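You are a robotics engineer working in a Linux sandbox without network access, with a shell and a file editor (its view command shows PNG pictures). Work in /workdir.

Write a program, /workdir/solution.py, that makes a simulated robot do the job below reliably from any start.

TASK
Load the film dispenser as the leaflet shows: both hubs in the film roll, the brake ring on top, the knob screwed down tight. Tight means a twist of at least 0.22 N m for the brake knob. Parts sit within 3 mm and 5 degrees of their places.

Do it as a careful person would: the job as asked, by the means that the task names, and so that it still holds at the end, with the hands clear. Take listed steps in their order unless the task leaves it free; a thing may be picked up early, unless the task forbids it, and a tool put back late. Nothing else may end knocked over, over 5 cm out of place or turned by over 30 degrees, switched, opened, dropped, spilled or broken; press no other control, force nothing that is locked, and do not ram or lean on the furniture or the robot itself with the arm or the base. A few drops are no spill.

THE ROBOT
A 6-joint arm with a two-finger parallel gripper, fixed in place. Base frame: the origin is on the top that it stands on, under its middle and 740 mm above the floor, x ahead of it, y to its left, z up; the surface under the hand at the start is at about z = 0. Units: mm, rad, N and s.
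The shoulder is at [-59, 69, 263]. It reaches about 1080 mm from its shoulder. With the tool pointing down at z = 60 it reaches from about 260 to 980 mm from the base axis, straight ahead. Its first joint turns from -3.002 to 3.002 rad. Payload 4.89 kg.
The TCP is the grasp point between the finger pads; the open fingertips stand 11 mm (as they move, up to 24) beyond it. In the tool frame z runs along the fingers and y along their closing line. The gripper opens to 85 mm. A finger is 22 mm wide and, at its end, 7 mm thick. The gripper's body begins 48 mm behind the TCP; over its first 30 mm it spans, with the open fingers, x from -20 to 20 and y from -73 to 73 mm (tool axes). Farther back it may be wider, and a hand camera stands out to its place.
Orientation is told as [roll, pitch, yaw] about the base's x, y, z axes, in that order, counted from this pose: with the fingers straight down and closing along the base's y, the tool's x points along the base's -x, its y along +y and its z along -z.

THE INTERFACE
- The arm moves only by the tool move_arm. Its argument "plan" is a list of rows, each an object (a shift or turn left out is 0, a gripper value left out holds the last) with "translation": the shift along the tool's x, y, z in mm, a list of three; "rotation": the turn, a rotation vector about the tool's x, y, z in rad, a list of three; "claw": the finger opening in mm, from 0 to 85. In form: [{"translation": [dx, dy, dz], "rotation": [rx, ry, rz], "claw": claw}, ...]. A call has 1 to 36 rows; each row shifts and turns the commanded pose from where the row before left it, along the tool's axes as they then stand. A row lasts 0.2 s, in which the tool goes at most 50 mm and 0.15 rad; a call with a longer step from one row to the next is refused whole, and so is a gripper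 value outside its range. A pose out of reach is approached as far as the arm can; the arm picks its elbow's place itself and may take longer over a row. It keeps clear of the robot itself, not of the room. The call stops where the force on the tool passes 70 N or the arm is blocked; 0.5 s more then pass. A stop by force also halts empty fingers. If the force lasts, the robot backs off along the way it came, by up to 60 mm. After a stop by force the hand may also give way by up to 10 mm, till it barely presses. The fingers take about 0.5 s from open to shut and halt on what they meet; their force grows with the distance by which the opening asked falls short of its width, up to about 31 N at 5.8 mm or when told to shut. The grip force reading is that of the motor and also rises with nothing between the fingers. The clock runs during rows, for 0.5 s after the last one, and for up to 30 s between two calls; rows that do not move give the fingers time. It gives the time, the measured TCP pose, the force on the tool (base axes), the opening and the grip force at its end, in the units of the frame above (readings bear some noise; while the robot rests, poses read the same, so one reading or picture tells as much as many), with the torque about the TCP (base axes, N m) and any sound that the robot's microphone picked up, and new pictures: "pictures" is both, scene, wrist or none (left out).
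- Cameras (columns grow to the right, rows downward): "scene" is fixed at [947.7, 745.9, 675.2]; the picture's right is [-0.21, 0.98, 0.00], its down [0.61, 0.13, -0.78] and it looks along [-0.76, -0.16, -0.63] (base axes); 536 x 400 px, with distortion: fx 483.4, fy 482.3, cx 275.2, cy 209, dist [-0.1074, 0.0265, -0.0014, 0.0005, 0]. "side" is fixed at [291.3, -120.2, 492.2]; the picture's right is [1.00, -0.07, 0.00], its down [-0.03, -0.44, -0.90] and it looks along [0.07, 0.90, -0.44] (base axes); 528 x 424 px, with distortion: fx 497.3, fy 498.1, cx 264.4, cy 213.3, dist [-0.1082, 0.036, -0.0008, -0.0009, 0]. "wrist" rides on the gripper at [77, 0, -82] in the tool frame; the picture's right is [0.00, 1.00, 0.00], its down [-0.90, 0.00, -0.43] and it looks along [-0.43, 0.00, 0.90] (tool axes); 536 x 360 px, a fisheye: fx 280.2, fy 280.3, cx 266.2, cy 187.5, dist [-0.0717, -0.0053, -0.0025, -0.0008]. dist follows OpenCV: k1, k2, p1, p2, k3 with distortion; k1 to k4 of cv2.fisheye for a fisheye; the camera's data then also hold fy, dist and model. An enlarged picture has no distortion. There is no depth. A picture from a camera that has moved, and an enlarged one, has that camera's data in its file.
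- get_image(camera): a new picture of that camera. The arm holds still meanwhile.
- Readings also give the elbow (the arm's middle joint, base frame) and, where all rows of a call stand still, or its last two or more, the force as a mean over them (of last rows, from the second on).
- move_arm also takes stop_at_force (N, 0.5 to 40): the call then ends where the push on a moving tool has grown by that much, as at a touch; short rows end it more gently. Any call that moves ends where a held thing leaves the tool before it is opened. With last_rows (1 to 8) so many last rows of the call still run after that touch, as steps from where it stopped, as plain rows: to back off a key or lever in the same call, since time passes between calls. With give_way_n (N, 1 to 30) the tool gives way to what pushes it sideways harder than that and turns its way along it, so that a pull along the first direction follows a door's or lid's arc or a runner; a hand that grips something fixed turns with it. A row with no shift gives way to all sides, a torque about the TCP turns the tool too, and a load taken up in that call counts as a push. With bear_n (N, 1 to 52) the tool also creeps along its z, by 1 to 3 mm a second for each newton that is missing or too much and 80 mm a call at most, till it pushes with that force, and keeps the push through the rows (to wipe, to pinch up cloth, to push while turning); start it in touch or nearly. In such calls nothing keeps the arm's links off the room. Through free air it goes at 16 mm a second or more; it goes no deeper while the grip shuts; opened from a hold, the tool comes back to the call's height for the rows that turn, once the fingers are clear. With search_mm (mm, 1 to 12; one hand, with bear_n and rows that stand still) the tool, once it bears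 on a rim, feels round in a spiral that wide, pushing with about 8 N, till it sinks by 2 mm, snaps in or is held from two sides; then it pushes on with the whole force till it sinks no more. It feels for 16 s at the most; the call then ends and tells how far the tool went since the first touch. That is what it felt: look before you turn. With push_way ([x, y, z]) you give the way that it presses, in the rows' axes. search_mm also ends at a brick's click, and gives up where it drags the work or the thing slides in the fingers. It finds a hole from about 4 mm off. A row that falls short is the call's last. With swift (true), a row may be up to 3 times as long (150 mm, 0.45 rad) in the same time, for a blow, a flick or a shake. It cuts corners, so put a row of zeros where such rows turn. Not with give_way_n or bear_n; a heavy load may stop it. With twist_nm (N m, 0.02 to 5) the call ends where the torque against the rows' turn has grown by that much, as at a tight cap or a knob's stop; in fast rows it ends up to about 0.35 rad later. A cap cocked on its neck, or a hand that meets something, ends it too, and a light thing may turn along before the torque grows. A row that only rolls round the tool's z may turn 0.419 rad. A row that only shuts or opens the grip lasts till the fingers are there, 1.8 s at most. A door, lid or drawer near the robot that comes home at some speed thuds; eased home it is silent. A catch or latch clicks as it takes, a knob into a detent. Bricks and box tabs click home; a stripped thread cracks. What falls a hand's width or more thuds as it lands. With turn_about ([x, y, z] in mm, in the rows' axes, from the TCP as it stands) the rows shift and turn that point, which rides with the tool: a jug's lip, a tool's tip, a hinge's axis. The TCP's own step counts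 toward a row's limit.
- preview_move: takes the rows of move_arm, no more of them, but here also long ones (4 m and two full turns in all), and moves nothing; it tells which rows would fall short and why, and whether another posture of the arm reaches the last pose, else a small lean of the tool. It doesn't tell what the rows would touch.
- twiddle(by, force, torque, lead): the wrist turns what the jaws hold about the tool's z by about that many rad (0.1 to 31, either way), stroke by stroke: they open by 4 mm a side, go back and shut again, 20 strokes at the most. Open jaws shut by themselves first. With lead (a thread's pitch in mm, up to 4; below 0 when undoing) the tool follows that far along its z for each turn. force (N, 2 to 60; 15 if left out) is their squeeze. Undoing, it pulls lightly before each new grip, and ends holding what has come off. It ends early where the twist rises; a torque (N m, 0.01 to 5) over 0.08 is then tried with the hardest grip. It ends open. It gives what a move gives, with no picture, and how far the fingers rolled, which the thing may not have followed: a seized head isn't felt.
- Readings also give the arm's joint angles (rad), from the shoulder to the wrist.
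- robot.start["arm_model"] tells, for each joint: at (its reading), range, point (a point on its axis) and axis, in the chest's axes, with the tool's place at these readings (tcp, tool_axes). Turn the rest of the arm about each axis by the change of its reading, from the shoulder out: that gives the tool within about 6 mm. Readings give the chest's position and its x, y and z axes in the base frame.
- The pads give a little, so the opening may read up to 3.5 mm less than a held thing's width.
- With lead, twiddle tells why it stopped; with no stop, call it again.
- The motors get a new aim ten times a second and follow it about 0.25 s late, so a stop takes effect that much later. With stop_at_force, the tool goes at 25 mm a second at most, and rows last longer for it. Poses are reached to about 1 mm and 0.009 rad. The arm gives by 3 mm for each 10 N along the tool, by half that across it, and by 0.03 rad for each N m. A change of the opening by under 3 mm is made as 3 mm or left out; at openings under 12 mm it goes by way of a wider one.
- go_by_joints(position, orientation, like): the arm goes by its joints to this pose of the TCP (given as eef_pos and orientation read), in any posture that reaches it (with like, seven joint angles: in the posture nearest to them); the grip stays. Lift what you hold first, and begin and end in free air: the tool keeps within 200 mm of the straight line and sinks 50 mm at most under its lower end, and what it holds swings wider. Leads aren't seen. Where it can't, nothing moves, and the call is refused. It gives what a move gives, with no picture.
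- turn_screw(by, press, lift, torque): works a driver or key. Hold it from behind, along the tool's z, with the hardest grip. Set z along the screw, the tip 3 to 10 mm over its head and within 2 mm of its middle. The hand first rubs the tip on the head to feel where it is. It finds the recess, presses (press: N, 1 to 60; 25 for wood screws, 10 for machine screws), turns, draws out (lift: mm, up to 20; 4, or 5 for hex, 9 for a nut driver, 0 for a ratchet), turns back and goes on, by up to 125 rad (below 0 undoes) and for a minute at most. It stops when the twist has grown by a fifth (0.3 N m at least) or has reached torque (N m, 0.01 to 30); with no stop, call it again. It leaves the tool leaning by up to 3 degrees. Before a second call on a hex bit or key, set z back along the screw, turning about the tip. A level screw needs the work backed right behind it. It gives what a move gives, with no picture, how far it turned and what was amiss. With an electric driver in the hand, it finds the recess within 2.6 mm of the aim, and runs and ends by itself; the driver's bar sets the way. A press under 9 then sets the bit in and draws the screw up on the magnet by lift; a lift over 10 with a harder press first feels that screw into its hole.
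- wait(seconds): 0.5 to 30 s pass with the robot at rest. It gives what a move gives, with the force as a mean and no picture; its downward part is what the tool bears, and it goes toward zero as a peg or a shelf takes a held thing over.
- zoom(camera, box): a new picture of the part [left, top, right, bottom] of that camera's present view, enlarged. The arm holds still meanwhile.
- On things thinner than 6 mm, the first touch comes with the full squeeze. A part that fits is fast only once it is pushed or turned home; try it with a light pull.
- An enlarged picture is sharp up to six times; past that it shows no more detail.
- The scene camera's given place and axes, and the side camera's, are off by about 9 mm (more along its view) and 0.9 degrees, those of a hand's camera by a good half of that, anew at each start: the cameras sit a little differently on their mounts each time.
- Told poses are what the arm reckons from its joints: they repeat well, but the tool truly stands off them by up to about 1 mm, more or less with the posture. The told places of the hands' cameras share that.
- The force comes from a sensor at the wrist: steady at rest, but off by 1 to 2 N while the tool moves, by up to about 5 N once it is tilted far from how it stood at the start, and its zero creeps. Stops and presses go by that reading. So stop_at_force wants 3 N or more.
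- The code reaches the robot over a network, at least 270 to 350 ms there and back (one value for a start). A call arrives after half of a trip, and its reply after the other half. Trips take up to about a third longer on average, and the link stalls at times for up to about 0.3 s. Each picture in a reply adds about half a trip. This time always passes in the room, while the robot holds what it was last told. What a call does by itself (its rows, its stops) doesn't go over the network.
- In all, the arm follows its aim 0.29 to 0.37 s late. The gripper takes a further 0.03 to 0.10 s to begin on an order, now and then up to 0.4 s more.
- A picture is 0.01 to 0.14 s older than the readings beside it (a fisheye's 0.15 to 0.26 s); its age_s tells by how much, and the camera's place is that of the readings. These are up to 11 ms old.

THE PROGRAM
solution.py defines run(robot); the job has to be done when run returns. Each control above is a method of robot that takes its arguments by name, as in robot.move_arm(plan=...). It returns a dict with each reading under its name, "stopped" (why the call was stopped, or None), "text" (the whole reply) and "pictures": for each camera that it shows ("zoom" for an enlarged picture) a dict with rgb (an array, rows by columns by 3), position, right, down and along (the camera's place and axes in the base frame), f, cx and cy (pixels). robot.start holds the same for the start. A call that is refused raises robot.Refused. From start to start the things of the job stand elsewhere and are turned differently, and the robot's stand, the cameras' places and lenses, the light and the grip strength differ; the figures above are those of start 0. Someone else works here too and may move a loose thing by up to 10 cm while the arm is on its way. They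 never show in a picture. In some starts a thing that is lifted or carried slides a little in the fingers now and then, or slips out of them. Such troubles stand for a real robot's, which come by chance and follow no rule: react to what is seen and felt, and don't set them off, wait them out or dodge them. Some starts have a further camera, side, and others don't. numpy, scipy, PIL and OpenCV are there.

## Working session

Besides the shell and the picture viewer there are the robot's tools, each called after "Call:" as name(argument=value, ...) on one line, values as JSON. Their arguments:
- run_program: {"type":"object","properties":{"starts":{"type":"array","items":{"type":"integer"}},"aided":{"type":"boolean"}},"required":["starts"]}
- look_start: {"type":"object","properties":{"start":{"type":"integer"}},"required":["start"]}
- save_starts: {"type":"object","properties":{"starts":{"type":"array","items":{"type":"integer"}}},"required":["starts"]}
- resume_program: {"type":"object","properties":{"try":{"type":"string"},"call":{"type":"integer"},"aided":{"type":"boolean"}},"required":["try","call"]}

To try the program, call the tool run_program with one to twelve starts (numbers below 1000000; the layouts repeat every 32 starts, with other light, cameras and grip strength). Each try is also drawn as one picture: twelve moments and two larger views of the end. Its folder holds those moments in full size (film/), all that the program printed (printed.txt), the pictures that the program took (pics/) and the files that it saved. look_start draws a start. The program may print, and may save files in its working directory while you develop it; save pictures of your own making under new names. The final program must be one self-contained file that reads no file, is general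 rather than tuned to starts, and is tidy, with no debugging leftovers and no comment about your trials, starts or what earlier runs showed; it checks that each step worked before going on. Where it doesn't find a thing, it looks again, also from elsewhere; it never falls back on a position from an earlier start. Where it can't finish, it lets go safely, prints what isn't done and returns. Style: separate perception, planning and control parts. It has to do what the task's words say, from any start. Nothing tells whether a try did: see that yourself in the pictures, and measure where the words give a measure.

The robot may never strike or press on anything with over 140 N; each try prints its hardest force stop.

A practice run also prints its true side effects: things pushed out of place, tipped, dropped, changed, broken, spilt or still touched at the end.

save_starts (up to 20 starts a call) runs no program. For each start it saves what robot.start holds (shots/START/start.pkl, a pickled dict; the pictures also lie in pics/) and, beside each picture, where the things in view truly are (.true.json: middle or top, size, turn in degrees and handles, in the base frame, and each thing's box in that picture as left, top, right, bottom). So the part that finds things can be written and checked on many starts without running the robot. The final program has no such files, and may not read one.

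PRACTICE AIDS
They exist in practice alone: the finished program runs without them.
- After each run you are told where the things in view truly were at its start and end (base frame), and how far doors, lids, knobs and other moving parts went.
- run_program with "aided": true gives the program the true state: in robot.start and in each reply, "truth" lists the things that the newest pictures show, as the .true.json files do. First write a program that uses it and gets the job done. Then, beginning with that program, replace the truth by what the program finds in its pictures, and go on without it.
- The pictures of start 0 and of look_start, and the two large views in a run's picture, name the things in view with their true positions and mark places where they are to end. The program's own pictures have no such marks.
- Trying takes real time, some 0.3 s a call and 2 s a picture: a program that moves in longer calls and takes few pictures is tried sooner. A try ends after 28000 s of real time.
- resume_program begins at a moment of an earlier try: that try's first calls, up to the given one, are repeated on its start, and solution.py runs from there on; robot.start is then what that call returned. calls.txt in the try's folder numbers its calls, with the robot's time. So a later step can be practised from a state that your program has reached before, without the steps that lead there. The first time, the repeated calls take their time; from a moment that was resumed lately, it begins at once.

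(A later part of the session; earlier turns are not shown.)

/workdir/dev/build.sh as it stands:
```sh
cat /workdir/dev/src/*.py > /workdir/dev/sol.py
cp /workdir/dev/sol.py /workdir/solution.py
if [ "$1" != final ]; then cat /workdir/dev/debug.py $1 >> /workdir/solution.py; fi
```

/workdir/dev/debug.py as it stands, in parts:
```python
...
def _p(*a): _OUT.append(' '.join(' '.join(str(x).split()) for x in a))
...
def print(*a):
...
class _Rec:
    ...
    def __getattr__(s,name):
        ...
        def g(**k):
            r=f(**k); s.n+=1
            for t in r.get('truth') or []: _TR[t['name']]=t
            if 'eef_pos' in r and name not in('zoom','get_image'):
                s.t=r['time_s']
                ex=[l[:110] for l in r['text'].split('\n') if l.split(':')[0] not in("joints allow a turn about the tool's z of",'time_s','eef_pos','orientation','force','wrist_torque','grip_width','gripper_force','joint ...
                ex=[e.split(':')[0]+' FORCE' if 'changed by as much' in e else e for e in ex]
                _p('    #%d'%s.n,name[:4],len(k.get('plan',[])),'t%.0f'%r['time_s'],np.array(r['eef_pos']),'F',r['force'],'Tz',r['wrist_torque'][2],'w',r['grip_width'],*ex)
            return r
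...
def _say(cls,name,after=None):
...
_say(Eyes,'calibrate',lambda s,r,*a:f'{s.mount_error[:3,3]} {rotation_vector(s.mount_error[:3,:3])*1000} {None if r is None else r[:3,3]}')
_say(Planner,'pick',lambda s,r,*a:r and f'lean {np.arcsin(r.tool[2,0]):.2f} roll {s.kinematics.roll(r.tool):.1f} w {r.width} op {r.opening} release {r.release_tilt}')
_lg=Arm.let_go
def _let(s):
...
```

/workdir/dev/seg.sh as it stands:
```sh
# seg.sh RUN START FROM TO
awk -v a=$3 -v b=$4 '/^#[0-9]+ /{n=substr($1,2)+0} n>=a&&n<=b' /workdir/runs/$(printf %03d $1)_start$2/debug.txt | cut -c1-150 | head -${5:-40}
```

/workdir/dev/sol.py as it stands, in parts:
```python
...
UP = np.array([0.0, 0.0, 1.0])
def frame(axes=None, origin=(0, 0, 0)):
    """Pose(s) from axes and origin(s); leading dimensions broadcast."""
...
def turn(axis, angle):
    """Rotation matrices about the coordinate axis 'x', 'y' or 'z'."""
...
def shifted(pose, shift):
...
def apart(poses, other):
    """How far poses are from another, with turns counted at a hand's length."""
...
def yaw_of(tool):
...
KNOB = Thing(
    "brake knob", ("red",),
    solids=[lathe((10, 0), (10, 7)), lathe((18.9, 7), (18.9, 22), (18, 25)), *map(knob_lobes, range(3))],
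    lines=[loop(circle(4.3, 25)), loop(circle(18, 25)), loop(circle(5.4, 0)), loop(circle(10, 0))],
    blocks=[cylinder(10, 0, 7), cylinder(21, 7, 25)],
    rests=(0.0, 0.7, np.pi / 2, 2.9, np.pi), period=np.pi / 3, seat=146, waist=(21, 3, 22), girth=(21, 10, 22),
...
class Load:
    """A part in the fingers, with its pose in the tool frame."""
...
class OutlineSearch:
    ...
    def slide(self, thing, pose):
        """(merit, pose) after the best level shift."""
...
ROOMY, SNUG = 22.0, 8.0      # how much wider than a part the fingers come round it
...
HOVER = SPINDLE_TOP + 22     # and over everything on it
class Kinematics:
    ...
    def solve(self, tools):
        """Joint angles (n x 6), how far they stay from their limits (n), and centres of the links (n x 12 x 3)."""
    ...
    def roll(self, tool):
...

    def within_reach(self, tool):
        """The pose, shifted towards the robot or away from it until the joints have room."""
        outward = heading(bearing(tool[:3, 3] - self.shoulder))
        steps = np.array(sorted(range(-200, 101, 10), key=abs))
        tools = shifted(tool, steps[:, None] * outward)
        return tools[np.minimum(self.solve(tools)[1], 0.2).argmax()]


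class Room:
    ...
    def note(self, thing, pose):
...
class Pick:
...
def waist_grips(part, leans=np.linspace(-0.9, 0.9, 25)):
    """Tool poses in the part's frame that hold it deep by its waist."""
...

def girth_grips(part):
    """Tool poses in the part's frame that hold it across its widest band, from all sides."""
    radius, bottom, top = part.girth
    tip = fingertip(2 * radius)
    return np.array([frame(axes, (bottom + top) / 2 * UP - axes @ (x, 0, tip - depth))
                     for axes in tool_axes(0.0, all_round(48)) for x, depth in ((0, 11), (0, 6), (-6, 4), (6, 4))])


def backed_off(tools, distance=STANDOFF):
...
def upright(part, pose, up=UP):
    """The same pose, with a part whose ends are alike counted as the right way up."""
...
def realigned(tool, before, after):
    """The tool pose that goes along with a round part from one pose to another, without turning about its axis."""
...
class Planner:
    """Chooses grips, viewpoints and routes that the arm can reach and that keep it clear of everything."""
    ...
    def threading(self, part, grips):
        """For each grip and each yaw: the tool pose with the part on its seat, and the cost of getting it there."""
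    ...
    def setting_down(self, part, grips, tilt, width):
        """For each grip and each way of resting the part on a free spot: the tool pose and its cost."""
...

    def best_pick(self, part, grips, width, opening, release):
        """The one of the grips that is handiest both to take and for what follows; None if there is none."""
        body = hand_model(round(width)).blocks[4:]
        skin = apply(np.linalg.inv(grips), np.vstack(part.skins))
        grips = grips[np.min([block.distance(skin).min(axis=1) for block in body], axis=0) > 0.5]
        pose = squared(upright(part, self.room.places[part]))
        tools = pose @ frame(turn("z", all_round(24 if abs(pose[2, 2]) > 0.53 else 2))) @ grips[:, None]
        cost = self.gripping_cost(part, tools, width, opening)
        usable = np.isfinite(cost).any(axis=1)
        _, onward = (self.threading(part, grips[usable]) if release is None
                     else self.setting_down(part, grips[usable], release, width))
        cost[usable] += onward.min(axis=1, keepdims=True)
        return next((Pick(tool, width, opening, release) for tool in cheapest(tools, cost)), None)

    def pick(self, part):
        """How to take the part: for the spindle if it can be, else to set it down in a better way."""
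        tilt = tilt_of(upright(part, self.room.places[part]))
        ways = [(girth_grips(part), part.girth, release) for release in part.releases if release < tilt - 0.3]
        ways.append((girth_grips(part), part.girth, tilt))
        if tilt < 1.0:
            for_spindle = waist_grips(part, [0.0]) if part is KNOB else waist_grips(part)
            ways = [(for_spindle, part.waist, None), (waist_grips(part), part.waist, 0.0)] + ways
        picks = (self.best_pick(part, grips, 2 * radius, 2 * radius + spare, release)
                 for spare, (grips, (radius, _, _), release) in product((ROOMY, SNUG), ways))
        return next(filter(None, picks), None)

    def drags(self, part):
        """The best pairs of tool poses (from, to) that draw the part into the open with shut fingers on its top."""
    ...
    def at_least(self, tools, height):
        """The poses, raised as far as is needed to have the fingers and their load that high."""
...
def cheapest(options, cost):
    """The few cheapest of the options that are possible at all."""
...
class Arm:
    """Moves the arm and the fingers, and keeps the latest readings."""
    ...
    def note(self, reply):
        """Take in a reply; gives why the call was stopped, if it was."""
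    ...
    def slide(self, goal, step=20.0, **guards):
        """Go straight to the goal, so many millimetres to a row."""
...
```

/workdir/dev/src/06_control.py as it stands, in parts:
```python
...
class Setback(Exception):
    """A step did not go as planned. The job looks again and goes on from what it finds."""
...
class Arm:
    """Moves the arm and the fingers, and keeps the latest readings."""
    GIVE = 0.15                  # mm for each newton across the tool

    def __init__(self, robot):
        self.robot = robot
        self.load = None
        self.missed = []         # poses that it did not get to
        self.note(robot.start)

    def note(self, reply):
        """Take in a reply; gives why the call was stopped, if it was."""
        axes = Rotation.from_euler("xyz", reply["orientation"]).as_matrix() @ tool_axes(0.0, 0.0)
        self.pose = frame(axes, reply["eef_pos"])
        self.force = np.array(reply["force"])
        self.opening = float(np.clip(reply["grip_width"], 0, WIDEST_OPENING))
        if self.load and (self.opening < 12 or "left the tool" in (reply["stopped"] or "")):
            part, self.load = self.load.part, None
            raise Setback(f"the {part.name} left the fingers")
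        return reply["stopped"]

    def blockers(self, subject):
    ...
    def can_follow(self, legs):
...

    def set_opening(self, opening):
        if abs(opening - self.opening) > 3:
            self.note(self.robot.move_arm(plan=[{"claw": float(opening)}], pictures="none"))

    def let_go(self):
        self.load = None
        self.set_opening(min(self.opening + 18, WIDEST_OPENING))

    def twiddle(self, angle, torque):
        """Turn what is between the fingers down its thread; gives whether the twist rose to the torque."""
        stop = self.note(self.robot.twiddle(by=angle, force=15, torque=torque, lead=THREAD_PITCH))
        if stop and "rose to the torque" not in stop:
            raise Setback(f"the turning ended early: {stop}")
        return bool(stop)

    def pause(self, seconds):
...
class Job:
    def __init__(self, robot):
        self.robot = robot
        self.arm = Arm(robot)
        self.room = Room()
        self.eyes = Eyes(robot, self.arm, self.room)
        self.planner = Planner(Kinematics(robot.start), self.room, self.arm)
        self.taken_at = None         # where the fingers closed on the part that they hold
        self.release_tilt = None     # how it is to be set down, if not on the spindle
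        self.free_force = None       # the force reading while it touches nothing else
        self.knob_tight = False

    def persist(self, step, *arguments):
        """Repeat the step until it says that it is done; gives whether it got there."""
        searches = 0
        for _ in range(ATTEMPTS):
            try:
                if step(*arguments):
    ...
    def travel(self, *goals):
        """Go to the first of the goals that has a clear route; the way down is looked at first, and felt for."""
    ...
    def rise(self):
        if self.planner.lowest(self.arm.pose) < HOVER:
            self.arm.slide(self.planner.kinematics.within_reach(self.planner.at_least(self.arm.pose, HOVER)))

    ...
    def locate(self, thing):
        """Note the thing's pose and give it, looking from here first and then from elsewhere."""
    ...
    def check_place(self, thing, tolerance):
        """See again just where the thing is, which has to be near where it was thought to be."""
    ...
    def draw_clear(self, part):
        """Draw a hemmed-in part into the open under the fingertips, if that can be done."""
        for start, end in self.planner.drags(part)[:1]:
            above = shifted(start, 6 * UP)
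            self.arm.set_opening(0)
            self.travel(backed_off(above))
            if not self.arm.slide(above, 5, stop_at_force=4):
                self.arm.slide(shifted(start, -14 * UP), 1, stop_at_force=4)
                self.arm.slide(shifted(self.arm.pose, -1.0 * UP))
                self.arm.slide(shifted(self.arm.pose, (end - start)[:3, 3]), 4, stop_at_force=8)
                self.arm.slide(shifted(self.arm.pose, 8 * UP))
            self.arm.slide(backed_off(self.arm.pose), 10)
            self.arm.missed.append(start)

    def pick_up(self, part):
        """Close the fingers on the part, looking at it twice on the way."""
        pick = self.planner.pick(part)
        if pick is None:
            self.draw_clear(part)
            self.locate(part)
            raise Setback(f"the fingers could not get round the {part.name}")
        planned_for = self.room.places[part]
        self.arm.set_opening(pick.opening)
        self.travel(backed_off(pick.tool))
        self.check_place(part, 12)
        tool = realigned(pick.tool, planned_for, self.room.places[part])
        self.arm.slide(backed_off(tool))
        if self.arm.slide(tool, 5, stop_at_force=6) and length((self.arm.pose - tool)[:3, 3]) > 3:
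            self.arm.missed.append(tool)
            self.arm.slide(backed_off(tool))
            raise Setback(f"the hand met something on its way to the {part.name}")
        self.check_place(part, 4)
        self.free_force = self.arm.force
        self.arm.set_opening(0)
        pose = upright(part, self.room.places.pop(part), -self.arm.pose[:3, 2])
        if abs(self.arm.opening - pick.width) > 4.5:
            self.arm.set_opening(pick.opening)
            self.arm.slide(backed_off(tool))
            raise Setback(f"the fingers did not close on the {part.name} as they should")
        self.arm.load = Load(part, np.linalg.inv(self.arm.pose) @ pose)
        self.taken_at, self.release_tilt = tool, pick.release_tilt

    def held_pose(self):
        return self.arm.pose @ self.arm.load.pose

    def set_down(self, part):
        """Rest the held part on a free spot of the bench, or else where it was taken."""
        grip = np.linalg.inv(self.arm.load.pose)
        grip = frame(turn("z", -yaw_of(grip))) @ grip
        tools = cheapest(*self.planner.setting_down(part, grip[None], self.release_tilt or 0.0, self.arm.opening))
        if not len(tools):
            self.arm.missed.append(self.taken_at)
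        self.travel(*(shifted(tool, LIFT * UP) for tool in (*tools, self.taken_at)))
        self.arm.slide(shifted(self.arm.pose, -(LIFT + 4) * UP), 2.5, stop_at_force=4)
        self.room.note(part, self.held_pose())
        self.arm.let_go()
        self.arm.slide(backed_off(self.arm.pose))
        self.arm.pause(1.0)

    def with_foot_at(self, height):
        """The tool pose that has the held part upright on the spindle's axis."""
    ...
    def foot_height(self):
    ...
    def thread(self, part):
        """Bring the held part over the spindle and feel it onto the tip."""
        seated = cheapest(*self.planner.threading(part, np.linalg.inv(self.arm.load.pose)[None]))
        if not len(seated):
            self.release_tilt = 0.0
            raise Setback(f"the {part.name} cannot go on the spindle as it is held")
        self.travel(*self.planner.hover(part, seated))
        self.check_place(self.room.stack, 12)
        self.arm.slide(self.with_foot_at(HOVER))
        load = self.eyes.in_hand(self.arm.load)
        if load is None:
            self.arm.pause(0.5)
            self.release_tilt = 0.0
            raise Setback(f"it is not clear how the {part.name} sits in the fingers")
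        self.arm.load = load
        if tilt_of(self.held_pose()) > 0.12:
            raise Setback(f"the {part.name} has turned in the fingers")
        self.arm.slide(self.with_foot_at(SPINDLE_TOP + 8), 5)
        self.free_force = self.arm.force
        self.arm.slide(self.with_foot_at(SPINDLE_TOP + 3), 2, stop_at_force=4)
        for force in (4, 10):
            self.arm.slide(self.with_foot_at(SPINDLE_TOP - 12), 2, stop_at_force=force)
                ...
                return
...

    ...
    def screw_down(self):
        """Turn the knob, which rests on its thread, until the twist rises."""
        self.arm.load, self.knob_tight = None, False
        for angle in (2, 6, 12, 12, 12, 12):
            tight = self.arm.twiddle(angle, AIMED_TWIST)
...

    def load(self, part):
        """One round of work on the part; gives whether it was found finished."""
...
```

```bash
cd /workdir && cat > dev/x_t3.py <<'E'

def run(r):
    a=Arm(r); P=a.pose.copy()
    def show(tag,x): a.note(x); _bi.print(tag,x['time_s'],x['eef_pos'],x['force'],x['grip_width'],x['gripper_force'],(x['stopped'] or '')[:90],[t['centre'] for t in x.get('truth',[]) if t['name']=='brake knob'])
    for dz in (0,0.7,1.4):
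        a.slide(shifted(P,dz*UP))
        show('steps+guard',r.move_arm(plan=[{'claw':float(c)} for c in np.arange(61,25,-3.2)],stop_at_force=15,pictures='wrist'))
        show(' open',r.move_arm(plan=[{'claw':64.}],pictures='none'))
    a.slide(P)
    show('steps',r.move_arm(plan=[{'claw':float(c)} for c in np.arange(61,25,-3.2)],pictures='wrist'))
    show(' open',r.move_arm(plan=[{'claw':64.}],pictures='none'))
E
bash dev/build.sh dev/x_t3.py
```

```text
(no output)
```

Call:
resume_program(try="runs/020_start2033", call=168, aided=true)

```text
start 2033: the program ran to its end; ended at 300 s after 12 calls; force stops 0; side effects: none; picture: runs/023_start2033/film.png
truly, at the start (base frame, mm): film dispenser middle [485.0, -231.0, 80.0], turned 33.0 degrees; black hub middle [420.0, -98.0, 16.0], turned 34.0 degrees; stretch film roll middle [653.0, -364.0, 50.0], turned 56.0 degrees; orange hub middle [687.0, -169.0, 17.0], turned 121.0 degrees; brake ring middle [547.0, -56.0, 5.0], turned 2.0 degrees; brake knob middle [312.0, 124.0, 13.0], turned 63.0 degrees; leaflet middle [647.0, 119.0, 133.0], turned -38.0 degrees
truly, at the end (base frame, mm): film dispenser middle [485.0, -231.0, 80.0], turned 33.0 degrees; black hub middle [500.0, -255.0, 30.0], turned -41.0 degrees; stretch film roll middle [500.0, -255.0, 74.0], turned -45.0 degrees; orange hub middle [500.0, -255.0, 119.0], turned 106.0 degrees; brake ring middle [500.0, -255.0, 141.0], turned -15.0 degrees; brake knob middle [302.0, 132.0, 16.0], turned 67.0 degrees; leaflet middle [647.0, 119.0, 133.0], turned -38.0 degrees
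steps+guard 280.5 [312.0, 122.4, 48.9] [-3.9, -0.9, -1.0] 24.4 0.4 stopped in row 12: the force on the tool changed by as much as was asked; the commanded po [[303.0, 123.0, 13.0]]
 open 282.6 [314.1, 122.8, 48.5] [-0.7, -0.2, 0.0] 63.9 0.1  [[293.0, 122.0, 13.0]]
steps+guard 285.7 [312.7, 122.6, 46.1] [-0.6, 0.2, 0.4] 48.3 0.1 stopped in row 5: the force on the tool changed by as much as was asked; the commanded pos [[293.0, 123.0, 12.0]]
 open 287.3 [312.8, 122.7, 46.0] [-0.6, 0.2, 0.3] 64.4 0.1  [[293.0, 123.0, 13.0]]
steps+guard 290.2 [313.1, 122.4, 45.8] [-0.7, -0.2, 2.3] 51.3 1.0 stopped in row 4: the force on the tool changed by as much as was asked; the commanded pos [[294.0, 123.0, 12.0]]
 open 291.8 [313.0, 122.4, 45.7] [-0.3, 0.0, -0.2] 64.4 0.0  [[294.0, 123.0, 13.0]]
steps 297.8 [312.1, 122.4, 46.6] [-1.7, 0.2, 9.1] 26.5 1.5 stopped in row 12: the held thing left the tool; the commanded pose is now the measured on [[302.0, 130.0, 16.0]]
 open 299.8 [311.8, 122.3, 46.4] [-0.6, 0.1, 0.0] 64.4 0.0  [[302.0, 132.0, 16.0]]
```

```bash
cd /workdir && grep -c "out of reach" runs/01[3-9]*/debug.txt runs/020*/debug.txt | grep -v ":0"; python - <<'E'
import sys; sys.path.insert(0,'dev'); from sub import sub
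sub(6,'''    GIVE = 0.15                  # mm for each newton across the tool
''','''    GIVE = 0.15                  # mm for each newton across the tool
    SQUEEZE = 13.0               # enough for the full grip, too little for emptied fingers to shut on the spindle
''')
sub(6,'''        self.load = None
        self.missed = []''','''        self.load = None
        self.grip_aim = 0.0      # the opening asked for while there is a load
        self.missed = []''')
sub(6,'''        """Take in a reply; gives why the call was stopped, if it was."""''','''        """Take in a reply; gives why the call was stopped or fell short, if it did."""''')
sub(6,'''(self.opening < 12 or''','''(self.opening < self.grip_aim + 2.5 or''')
sub(6,'''        return reply["stopped"]
''','''        return reply["stopped"] or next((why for key, why in reply.items() if key.startswith("out of reach")), None)
''')
sub(6,'''    def let_go(self):
''','''    def grip(self, width):
        """Shut the fingers gently on something that wide; gives whether they hold it."""
        self.grip_aim = width - self.SQUEEZE
        plan = [{"claw": float(opening)} for opening in np.arange(self.grip_aim, self.opening - 3, 3.2)[::-1]]
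        stopped = self.note(self.robot.move_arm(plan=plan, stop_at_force=20, pictures="none"))
        return not stopped and abs(self.opening - width) < 5

    def let_go(self):
''')
s=open('dev/src/06_control.py').read()
a=s.index('    def pick_up(self, part):'); b=s.index('        self.arm.load = Load(part, np.linalg.inv(self.arm.pose) @ pose)')
sub(6,s[a:b],'''    def can_reach(self, tool):
        """Whether there is a route to the pose, by way of its standoff, that the robot agrees to."""
        routes = islice(self.planner.routes(backed_off(tool)), 3)
        return any(self.arm.can_follow([*legs, tool[None]]) for legs in routes)

    def pick_up(self, part):
        """Close the fingers on the part, looking at it twice on the way."""
        pick = next((pick for pick in self.planner.picks(part) if self.can_reach(pick.tool)), None)
        if pick is None:
            self.draw_clear(part)
            self.locate(part)
            raise Setback(f"the fingers could not get round the {part.name}")
        planned_for = self.room.places[part]
        self.arm.set_opening(pick.opening)
        self.travel(backed_off(pick.tool))
        self.check_place(part, 12)
        tool = realigned(pick.tool, planned_for, self.room.places[part])
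        if self.arm.slide(backed_off(tool), stop_at_force=6) or self.arm.slide(tool, 5, stop_at_force=6):
            if apart(self.arm.pose, tool) > 3:
                self.arm.missed.append(tool)
                self.arm.slide(backed_off(tool))
                raise Setback(f"the hand did not get down to the {part.name}")
        self.check_place(part, 4)
        self.free_force = self.arm.force
        pose = upright(part, self.room.places.pop(part), -self.arm.pose[:3, 2])
        if not self.arm.grip(pick.width):
            self.arm.missed.append(tool)
            self.arm.set_opening(pick.opening)
            self.arm.slide(backed_off(tool))
            raise Setback(f"the fingers did not close on the {part.name} as they should")
''')
sub(6,'''        for start, end in self.planner.drags(part)[:1]:
            above = shifted(start, 6 * UP)
            self.arm.set_opening(0)
            self.travel(backed_off(above))
            if not self.arm.slide(above, 5, stop_at_force=4):
                self.arm.slide(shifted(start, -14 * UP), 1, stop_at_force=4)
                self.arm.slide(shifted(self.arm.pose, -1.0 * UP))
                self.arm.slide(shifted(self.arm.pose, (end - start)[:3, 3]), 4, stop_at_force=8)
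                self.arm.slide(shifted(self.arm.pose, 8 * UP))
            self.arm.slide(backed_off(self.arm.pose), 10)
            self.arm.missed.append(start)
''','''        stroke = next((stroke for stroke in self.planner.drags(part) if self.can_reach(stroke[0])), None)
        if stroke is None:
            return
        start, end = stroke
        above = shifted(start, 6 * UP)
        self.arm.set_opening(0)
        self.travel(backed_off(above))
        if not self.arm.slide(above, 5, stop_at_force=4):
            self.arm.slide(shifted(start, -14 * UP), 1, stop_at_force=4)
            self.arm.slide(shifted(self.arm.pose, -1.0 * UP))
            self.arm.slide(shifted(self.arm.pose, (end - start)[:3, 3]), 4, stop_at_force=8)
            self.arm.slide(shifted(self.arm.pose, 8 * UP))
        self.arm.slide(backed_off(self.arm.pose), 10)
        self.arm.missed.append(start)
''')
sub(5,'''    def best_pick(self, part, grips, width, opening, release):
        """The one of the grips that is handiest both to take and for what follows; None if there is none."""''',
'''    def best_picks(self, part, grips, width, opening, release):
        """The few of the grips that are handiest both to take and for what follows."""''')
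sub(5,'''        return next((Pick(tool, width, opening, release) for tool in cheapest(tools, cost)), None)

    def pick(self, part):
        """How to take the part: for the spindle if it can be, else to set it down in a better way."""''',
'''        return [Pick(tool, width, opening, release) for tool in cheapest(tools, cost)]

    def picks(self, part):
        """Ways to take the part: for the spindle if it can be, else to set it down in a better way."""''')
sub(5,'''        picks = (self.best_pick(part, grips, 2 * radius, 2 * radius + spare, release)
                 for spare, (grips, (radius, _, _), release) in product((ROOMY, SNUG), ways))
        return next(filter(None, picks), None)
''','''        for spare, (grips, (radius, _, _), release) in product((ROOMY, SNUG), ways):
            yield from self.best_picks(part, grips, 2 * radius, 2 * radius + spare, release)
''')
s=open('dev/debug.py').read()
a=s.index("_say(Planner,'pick'"); b=s.index("_lg=Arm.let_go")
s=s[:a]+'''_pks=Planner.picks
def _picks(s,part):
    for r in _pks(s,part):
        _p('  pick',f'lean {np.arcsin(r.tool[2,0]):.2f} roll {s.kinematics.roll(r.tool):.1f} w {r.width} op {r.opening} release {r.release_tilt}'); yield r
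Planner.picks=_picks
'''+s[b:]
s=s.replace("'w',r['grip_width'],*ex)","'w',r['grip_width'],'g',r['gripper_force'],*ex)")
open('dev/debug.py','w').write(s)
E
grep -h -B1 "SET_DOWN\|THREAD" runs/01[5-9]*/debug.txt runs/020*/debug.txt | grep -v '^--' | paste - - | grep "^#" | sed -E 's/.* w ([0-9.]+).*(THREAD|SET_DOWN) (.*)/\3 \1/' | sort -k1,2 -k3n | awk '{k=$1" "$2; if(!(k in lo))lo[k]=$3; hi[k]=$3} END{for(k in lo)print k,lo[k],hi[k]}'
```

```text
runs/017_start35/debug.txt:1
runs/017_start40/debug.txt:1
runs/018_start32/debug.txt:3
runs/020_start2033/debug.txt:1
orange hub 48.8 50.1
brake ring 34.6 36.1
black hub 36.3 56.1
film roll 48.0 56.2
brake knob 40.2 42.2
```

```bash
cd /workdir && grep -B3 -A3 -E "^(SET_DOWN|THREAD) film roll" runs/01[5-9]*/debug.txt runs/020*/debug.txt | grep -B2 -A2 -E " w (4[0-9]|5[0-3])\." | cut -c1-170 | head -20;  grep -h -B1 "out of reach" runs/01[78]*/debug.txt | cut -c1-200
```

```text
runs/015_start6/debug.txt-#86 move 3 t136 [ 234.6 -800.6 117.8] F [0.0, 0.3, -1.2] Tz 0.01 w 56.0
runs/015_start6/debug.txt:THREAD film roll
runs/015_start6/debug.txt-#88 move 19 t140 [ 214.3 -625.5 279.1] F [0.5, 0.5, -0.3] Tz 0.01 w 41.9 heard: thud stopped in row 13: the held thing left the tool; the comman
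runs/015_start6/debug.txt->> Setback: the film roll left the fingers.
runs/015_start6/debug.txt-INSPECT_SPINDLE film roll
--
runs/019_start39/debug.txt- confirm film roll log 34 m 0.93 [765.2 59. 0.9] t0.1 moved [ 0.1 -0.2 0.2] ERR [-0.8 0.8 0.9] tilt 0 0.2s
runs/019_start39/debug.txt-#101 move 1 t139 [765.3 58.7 97.3] F [0.8, -0.4, 0.7] Tz 0.01 w 55.1
runs/019_start39/debug.txt-#102 move 3 t140 [765.5 59.3 132.2] F [1.2, -0.3, -0.6] Tz -0.01 w 52.9
runs/019_start39/debug.txt:THREAD film roll
runs/019_start39/debug.txt-#104 move 25 t142 [766.3 60.9 131.2] F [0.7, 0.0, 0.1] Tz -0.01 w 0.0 stopped in row 1: the held thing left the tool; the commanded pose is now
--
runs/020_start6005/debug.txt- confirm film roll log 32 m 0.86 [775.5 368.3 0.7] t0.3 moved [0.2 0.1 0.2] ERR [-0.3 0.5 0.7] tilt 0 0.2s
runs/020_start6005/debug.txt-#109 move 1 t182 [774.3 369.1 97. ] F [0.8, 0.2, 0.6] Tz 0.01 w 56.0
runs/020_start6005/debug.txt-#110 move 3 t184 [774.9 369.1 133.1] F [0.1, -1.0, 2.7] Tz -0.03 w 48.0
runs/020_start6005/debug.txt:THREAD film roll
runs/020_start6005/debug.txt-#112 move 29 t185 [774.2 367.7 131.4] F [-0.3, 0.2, 0.5] Tz 0.01 w 0.0 stopped in row 1: the held thing left the tool; the commanded pose is 
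#510 move 3 t823 [924.3 109.5 211.3] F [-0.8, 0.0, 0.1] Tz -0.01 w 41.0
#511 move 3 t825 [963.7 77.5 211.2] F [-1.0, -0.7, 0.2] Tz 0.02 w 41.0 out of reach, approached as far as the arm can: row 3 (row 3: joint 3 at its end (1 is at the shoulder); short
--
#110 move 1 t180 [ 245.6 -345.8 90.5] F [-1.0, 1.4, 3.2] Tz 0.13 w 59.1
#111 move 11 t183 [ 239. -374.9 58. ] F [-0.2, 0.5, 3.5] Tz 0.03 w 59.1 out of reach, approached as far as the arm can: row 10 (row 10: the arm would meet the robot's body; short by
--
#332 move 1 t563 [252.5 636.7 69.2] F [1.7, -0.5, 1.3] Tz -0.17 w 0.0
#333 move 6 t565 [265.2 667.6 97.5] F [1.7, -1.1, 1.5] Tz -0.18 w 0.0 out of reach, approached as far as the arm can: row 6 (row 6: joint 3 at its end (1 is at the shoulder); short
--
#365 move 1 t640 [266.3 632.4 65.5] F [1.8, -1.6, 1.0] Tz -0.29 w 0.0
#366 move 6 t643 [310.6 650.2 84.2] F [1.2, -1.2, 1.5] Tz -0.18 w 0.0 out of reach, approached as far as the arm can: row 6 (row 6: joint 3 at its end (1 is at the shoulder); short
--
#399 move 1 t734 [268. 636.1 69.4] F [1.4, -0.6, 1.2] Tz -0.15 w 0.0
#400 move 6 t736 [279.3 663.7 94. ] F [1.3, -0.2, 1.8] Tz -0.11 w 0.0 out of reach, approached as far as the arm can: row 5 (row 5: joint 3 at its end (1 is at the shoulder); short
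```

```bash
cd /workdir && python - <<'E'
import sys; sys.path.insert(0,'dev'); from sub import sub
s=open('dev/src/06_control.py').read()
a=s.index('    def set_opening(self, opening):'); b=s.index('    def let_go(self):')
sub(6,s[a:b],'''    def set_opening(self, opening):
        """Gives whether something stopped the fingers. They shut in small steps, as their tips then push forward."""
        if abs(opening - self.opening) <= 3:
            return False
        openings = [opening] if opening > self.opening else np.arange(opening, self.opening - 3, 3.2)[::-1]
        guards = {"stop_at_force": 20} if opening < self.opening else {}
        plan = [{"claw": float(claw)} for claw in openings]
        return bool(self.note(self.robot.move_arm(plan=plan, pictures="none", **guards)))

    def grip(self, width):
        """Shut the fingers on something that wide; gives whether they hold it."""
        self.grip_aim = width - self.SQUEEZE
        return not self.set_opening(self.grip_aim) and abs(self.opening - width) < 5

''')
sub(6,'''    def held_pose(self):
        return self.arm.pose @ self.arm.load.pose
''','''    def held_pose(self):
        return self.arm.pose @ self.arm.load.pose

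    def present_grip(self):
        """The tool's pose in the frame of the held part, whose turn about its own axis is left out."""
        grip = np.linalg.inv(self.arm.load.pose)
        return frame(turn("z", -yaw_of(grip))) @ grip
''')
sub(6,'''        grip = np.linalg.inv(self.arm.load.pose)
        grip = frame(turn("z", -yaw_of(grip))) @ grip
        tools = cheapest(*self.planner.setting_down(part, grip[None], self.release_tilt or 0.0, self.arm.opening))
''','''        grips = self.present_grip()[None]
        tools = cheapest(*self.planner.setting_down(part, grips, self.release_tilt or 0.0, self.arm.opening))
''')
sub(6,"self.planner.threading(part, np.linalg.inv(self.arm.load.pose)[None])","self.planner.threading(part, self.present_grip()[None])")
sub(6,'''        self.arm.load, self.knob_tight = None, False
''','''        self.knob_tight = False
        self.arm.slide(self.with_foot_at(self.foot_height()), stop_at_force=6)
        if apart(self.present_grip(), TURNING_GRIP) > 5:
            self.arm.let_go()
            raise Setback("the brake knob needs a new grip for turning")
        self.arm.load = None
''')
sub(5,'''def girth_grips(part):''','''TURNING_GRIP = waist_grips(KNOB, [0.0])[0]


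def girth_grips(part):''')
sub(5,"waist_grips(part, [0.0]) if part is KNOB","TURNING_GRIP[None] if part is KNOB")
sub(5,'''    def within_reach(self, tool):
        """The pose, shifted towards the robot or away from it until the joints have room."""''','''    def within_reach(self, tool, spare=0.2):
        """The pose, shifted towards the robot or away from it until the joints have so much to spare."""''')
sub(5,"self.solve(tools)[1], 0.2).argmax()]","self.solve(tools)[1], spare).argmax()]")
sub(6,"self.planner.at_least(self.arm.pose, HOVER)))","self.planner.at_least(self.arm.pose, HOVER), 0.05))")
E
cat > dev/x_sp.py <<'E'

# test: lose the black hub on the spindle, and regrip the knob on the spindle once
_D=set(); _pg=Job.screw_down
def _sd(s):
    _p('  grip apart %.1f'%apart(s.present_grip(),TURNING_GRIP))
    if 'k' not in _D:
        _D.add('k'); s.arm.let_go(); raise Setback('TEST regrip')
    _pg(s)
Job.screw_down=_sd
E
bash dev/build.sh dev/x_sp.py
```

```text
(no output)
```

Call:
run_program(starts=[2033,12028,5012,38], aided=true)

```text
start 2033: the program ran to its end; ended at 573 s after 262 calls; force stops 0; side effects: none; picture: runs/024_start2033/film.png
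truly, at the start (base frame, mm): film dispenser middle [485.0, -231.0, 80.0], turned 33.0 degrees; black hub middle [420.0, -98.0, 16.0], turned 34.0 degrees; stretch film roll middle [653.0, -364.0, 50.0], turned 56.0 degrees; orange hub middle [687.0, -169.0, 17.0], turned 121.0 degrees; brake ring middle [547.0, -56.0, 5.0], turned 2.0 degrees; brake knob middle [312.0, 124.0, 13.0], turned 63.0 degrees; leaflet middle [647.0, 119.0, 133.0], turned -38.0 degrees
truly, at the end (base frame, mm): film dispenser middle [485.0, -232.0, 80.0], turned 33.0 degrees; black hub middle [500.0, -255.0, 30.0], turned -48.0 degrees; stretch film roll middle [500.0, -255.0, 74.0], turned -52.0 degrees; orange hub middle [500.0, -255.0, 119.0], turned 108.0 degrees; brake ring middle [500.0, -254.0, 141.0], turned -23.0 degrees; brake knob middle [500.0, -255.0, 158.0], turned 96.0 degrees; leaflet middle [647.0, 119.0, 133.0], turned -38.0 degrees
[89] film roll was not where it had been seen.
[235] Setback: TEST regrip.
[262] The dispenser is loaded and its knob is tight.
[262] END t 571.1

start 12028: the program ran to its end; ended at 542 s after 239 calls; force stops 0; side effects: none; picture: runs/024_start12028/film.png
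truly, at the start (base frame, mm): film dispenser middle [291.0, 777.0, 80.0], turned 20.0 degrees; black hub middle [398.0, 598.0, 16.0], turned 140.0 degrees; stretch film roll middle [485.0, 765.0, 50.0], turned -61.0 degrees; orange hub middle [602.0, 825.0, 17.0], turned -76.0 degrees; brake ring middle [273.0, 515.0, 5.0], turned 144.0 degrees; brake knob middle [382.0, 511.0, 13.0], turned 136.0 degrees
truly, at the end (base frame, mm): film dispenser middle [291.0, 774.0, 80.0], turned 20.0 degrees; black hub middle [300.0, 748.0, 30.0], turned 146.0 degrees; stretch film roll middle [300.0, 748.0, 74.0], turned 131.0 degrees; orange hub middle [300.0, 748.0, 119.0], turned -34.0 degrees; brake ring middle [300.0, 748.0, 141.0], turned 147.0 degrees; brake knob middle [300.0, 748.0, 158.0], turned -6.0 degrees; leaflet middle [62.0, 846.0, 133.0], turned 46.0 degrees
[57] black hub left the fingers.
[212] Setback: TEST regrip.
[239] The dispenser is loaded and its knob is tight.
[239] END t 540.2

start 5012: the program ran to its end; ended at 559 s after 247 calls; force stops 0; side effects: none; picture: runs/024_start5012/film.png
truly, at the start (base frame, mm): film dispenser middle [628.0, -157.0, 80.0], turned 64.0 degrees; black hub middle [434.0, -117.0, 16.0], turned -123.0 degrees; stretch film roll middle [594.0, -385.0, 50.0], turned 124.0 degrees; orange hub middle [431.0, -245.0, 17.0], turned -1.0 degrees; brake ring middle [391.0, 39.0, 5.0], turned -176.0 degrees; brake knob middle [304.0, 108.0, 13.0], turned -51.0 degrees
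truly, at the end (base frame, mm): film dispenser middle [628.0, -158.0, 80.0], turned 64.0 degrees; black hub middle [653.0, -170.0, 30.0], turned -79.0 degrees; stretch film roll middle [652.0, -170.0, 74.0], turned 144.0 degrees; orange hub middle [652.0, -170.0, 119.0], turned 29.0 degrees; brake ring middle [653.0, -170.0, 141.0], turned 175.0 degrees; brake knob middle [653.0, -170.0, 158.0], turned -3.0 degrees; leaflet middle [658.0, 103.0, 133.0], turned -43.0 degrees
[220] Setback: TEST regrip.
[247] The dispenser is loaded and its knob is tight.
[247] END t 557.7

start 38: the program ran to its end; ended at 533 s after 228 calls; force stops 0; side effects: none; picture: runs/024_start38/film.png
truly, at the start (base frame, mm): film dispenser middle [211.0, -527.0, 80.0], turned 59.0 degrees; black hub middle [270.0, -325.0, 16.0], turned 149.0 degrees; stretch film roll middle [235.0, -799.0, 50.0], turned -34.0 degrees; orange hub middle [57.0, -698.0, 17.0], turned 42.0 degrees; brake ring middle [293.0, -236.0, 5.0], turned -107.0 degrees; brake knob middle [263.0, -148.0, 13.0], turned -105.0 degrees
truly, at the end (base frame, mm): film dispenser middle [212.0, -527.0, 80.0], turned 60.0 degrees; black hub middle [237.0, -541.0, 30.0], turned 130.0 degrees; stretch film roll middle [236.0, -541.0, 74.0], turned -94.0 degrees; orange hub middle [236.0, -541.0, 119.0], turned 49.0 degrees; brake ring middle [236.0, -541.0, 141.0], turned -130.0 degrees; brake knob middle [236.0, -541.0, 158.0], turned 115.0 degrees; leaflet middle [476.0, -482.0, 133.0], turned -96.0 degrees
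[201] Setback: TEST regrip.
[228] The dispenser is loaded and its knob is tight.
[228] END t 532.2
```

```bash
cd /workdir && grep -h "grip apart" runs/024*/debug.txt | tr '\n' ' '; echo; bash dev/seg.sh 24 2033 180 262 1000 | grep -E "pick|twid|on_sp" | cut -c1-135; bash dev/seg.sh 24 12028 43 60 | cut -c1-135; grep -h -c "^#" runs/024*/debug.txt | head -0
```

```text
grip apart 1.2 grip apart 1.3 grip apart 0.9 grip apart 0.5 grip apart 1.2 grip apart 0.8 grip apart 1.3 grip apart 0.7 
pick lean -0.00 roll -0.4 w 42 op 64.0 release None
 on_spindle brake knob log 57 m 0.92 [ 499.4 -255.1 154.2] t0.3 off [ 0.4 -0.5 8.2] ERR [-0.5 -0.1 0.7] tilt 0 0.7s
pick lean 0.00 roll -2.0 w 42 op 64.0 release None
#252 twid 0 t405 [ 499.7 -255. 181.2] F [-0.9, -0.2, 0.5] Tz 0.01 w 60.5 g 0.1 fingers rolled: 2.007 strokes: 2
#253 twid 0 t436 [ 499.9 -255.2 180.9] F [-0.9, 0.2, 0.1] Tz 0.01 w 60.5 g 0.1 fingers rolled: 6.004 strokes: 4
#254 twid 0 t479 [ 498.3 -255.3 178.6] F [-0.7, 0.2, 0.5] Tz 0.01 w 60.5 g 0.1 fingers rolled: 12.008 strokes: 5
#255 twid 0 t529 [ 500.4 -254.9 177.4] F [-1.0, 0.0, 0.4] Tz 0.0 w 60.5 g 0.0 fingers rolled: 12.008 strokes: 5
#256 twid 0 t566 [ 500.2 -255.5 176.4] F [-0.8, -0.3, 0.7] Tz 0.01 w 60.7 g 0.0 fingers rolled: 5.76 strokes: 4 stopped: the twist at t
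 on_spindle brake knob log 61 m 0.95 [ 499.7 -254.6 147.1] t0.3 off [-0.5 0.7 1.1] ERR [-0.3 0.3 1.6] tilt 0 0.6s
#45 move 8 t57 [346.8 753.8 263.6] F [0.3, 0.7, 0.0] Tz 0.01 w 59.1 g 0.0
#47 move 9 t60 [412.7 554.9 204.5] F [-0.6, 0.2, -0.4] Tz -0.04 w 59.6 g 0.0
#49 move 11 t66 [412.7 553.5 75.7] F [-0.7, 0.7, -0.2] Tz -0.04 w 59.1 g 0.0
 confirm black hub log 19 m 0.95 [398. 597.7 0.8] t0.1 moved [-0.2 0.6 0.7] ERR [ 0. -0.3 0.8] tilt 0 0.2s
#51 move 1 t68 [412.8 554.9 78.1] F [-0.8, 0.1, -0.5] Tz -0.05 w 59.6 g 0.0
#52 move 12 t72 [400.5 590.8 36.7] F [-0.8, -0.1, -0.5] Tz -0.07 w 59.1 g 0.1
 confirm black hub log 20 m 0.94 [398. 597.4 0.7] t0.1 moved [ 0. -0.3 -0.1] ERR [ 0.1 -0.6 0.7] tilt 0 0.2s
#54 move 10 t75 [400.5 590.7 36.7] F [-0.8, -0.5, -0.6] Tz -0.06 w 36.7 g 26.8
#55 move 3 t77 [400.1 590.3 71.5] F [-0.4, 0.0, -1.5] Tz -0.02 w 36.7 g 26.7
THREAD black hub
#57 move 13 t79 [369.5 639.2 104.4] F [-0.6, 0.4, -0.7] Tz -0.04 w 26.0 g 0.0 stopped in row 5: the held thing left the tool; the comma
>> Setback: the black hub left the fingers.
#58 move 6 t81 [369.4 638.9 207.7] F [-0.7, 0.2, -0.9] Tz -0.04 w 26.0 g 0.1
INSPECT_SPINDLE black hub
#59 move 1 t82 [369.4 639. 207.5] F [-0.4, 0.5, -0.7] Tz 0.0 w 84.8 g 0.1
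```

```bash
cd /workdir && bash dev/build.sh && wc -l solution.py && awk 'length>120' solution.py | wc -l && ls dev | head -80 && cat dev/build.sh
```

```text
1819 solution.py
8
a.png
b.png
bench.py
build.sh
bundle.py
col.py
common.py
debug.py
det.py
drops.py
e1.py
e2.py
e3.py
leaf.pkl
lib0.py
m4.pkl
m4b.pkl
m_scene.png
m_side.png
m_wrist.png
measure.py
mont.py
ok.py
plan.py
plan2.py
plan3.py
pole.py
rp.py
seg.sh
shape.py
sol.py
spots.py
src
stat.py
sub.py
t.py
v1.py
v2.py
v3.py
vl.py
vw.py
x_drop.py
x_prev.py
x_sp.py
x_t2.py
x_t3.py
x_tight.py
x_tip.py
cat /workdir/dev/src/*.py > /workdir/dev/sol.py
cp /workdir/dev/sol.py /workdir/solution.py
if [ "$1" != final ]; then cat /workdir/dev/debug.py $1 >> /workdir/solution.py; fi
```

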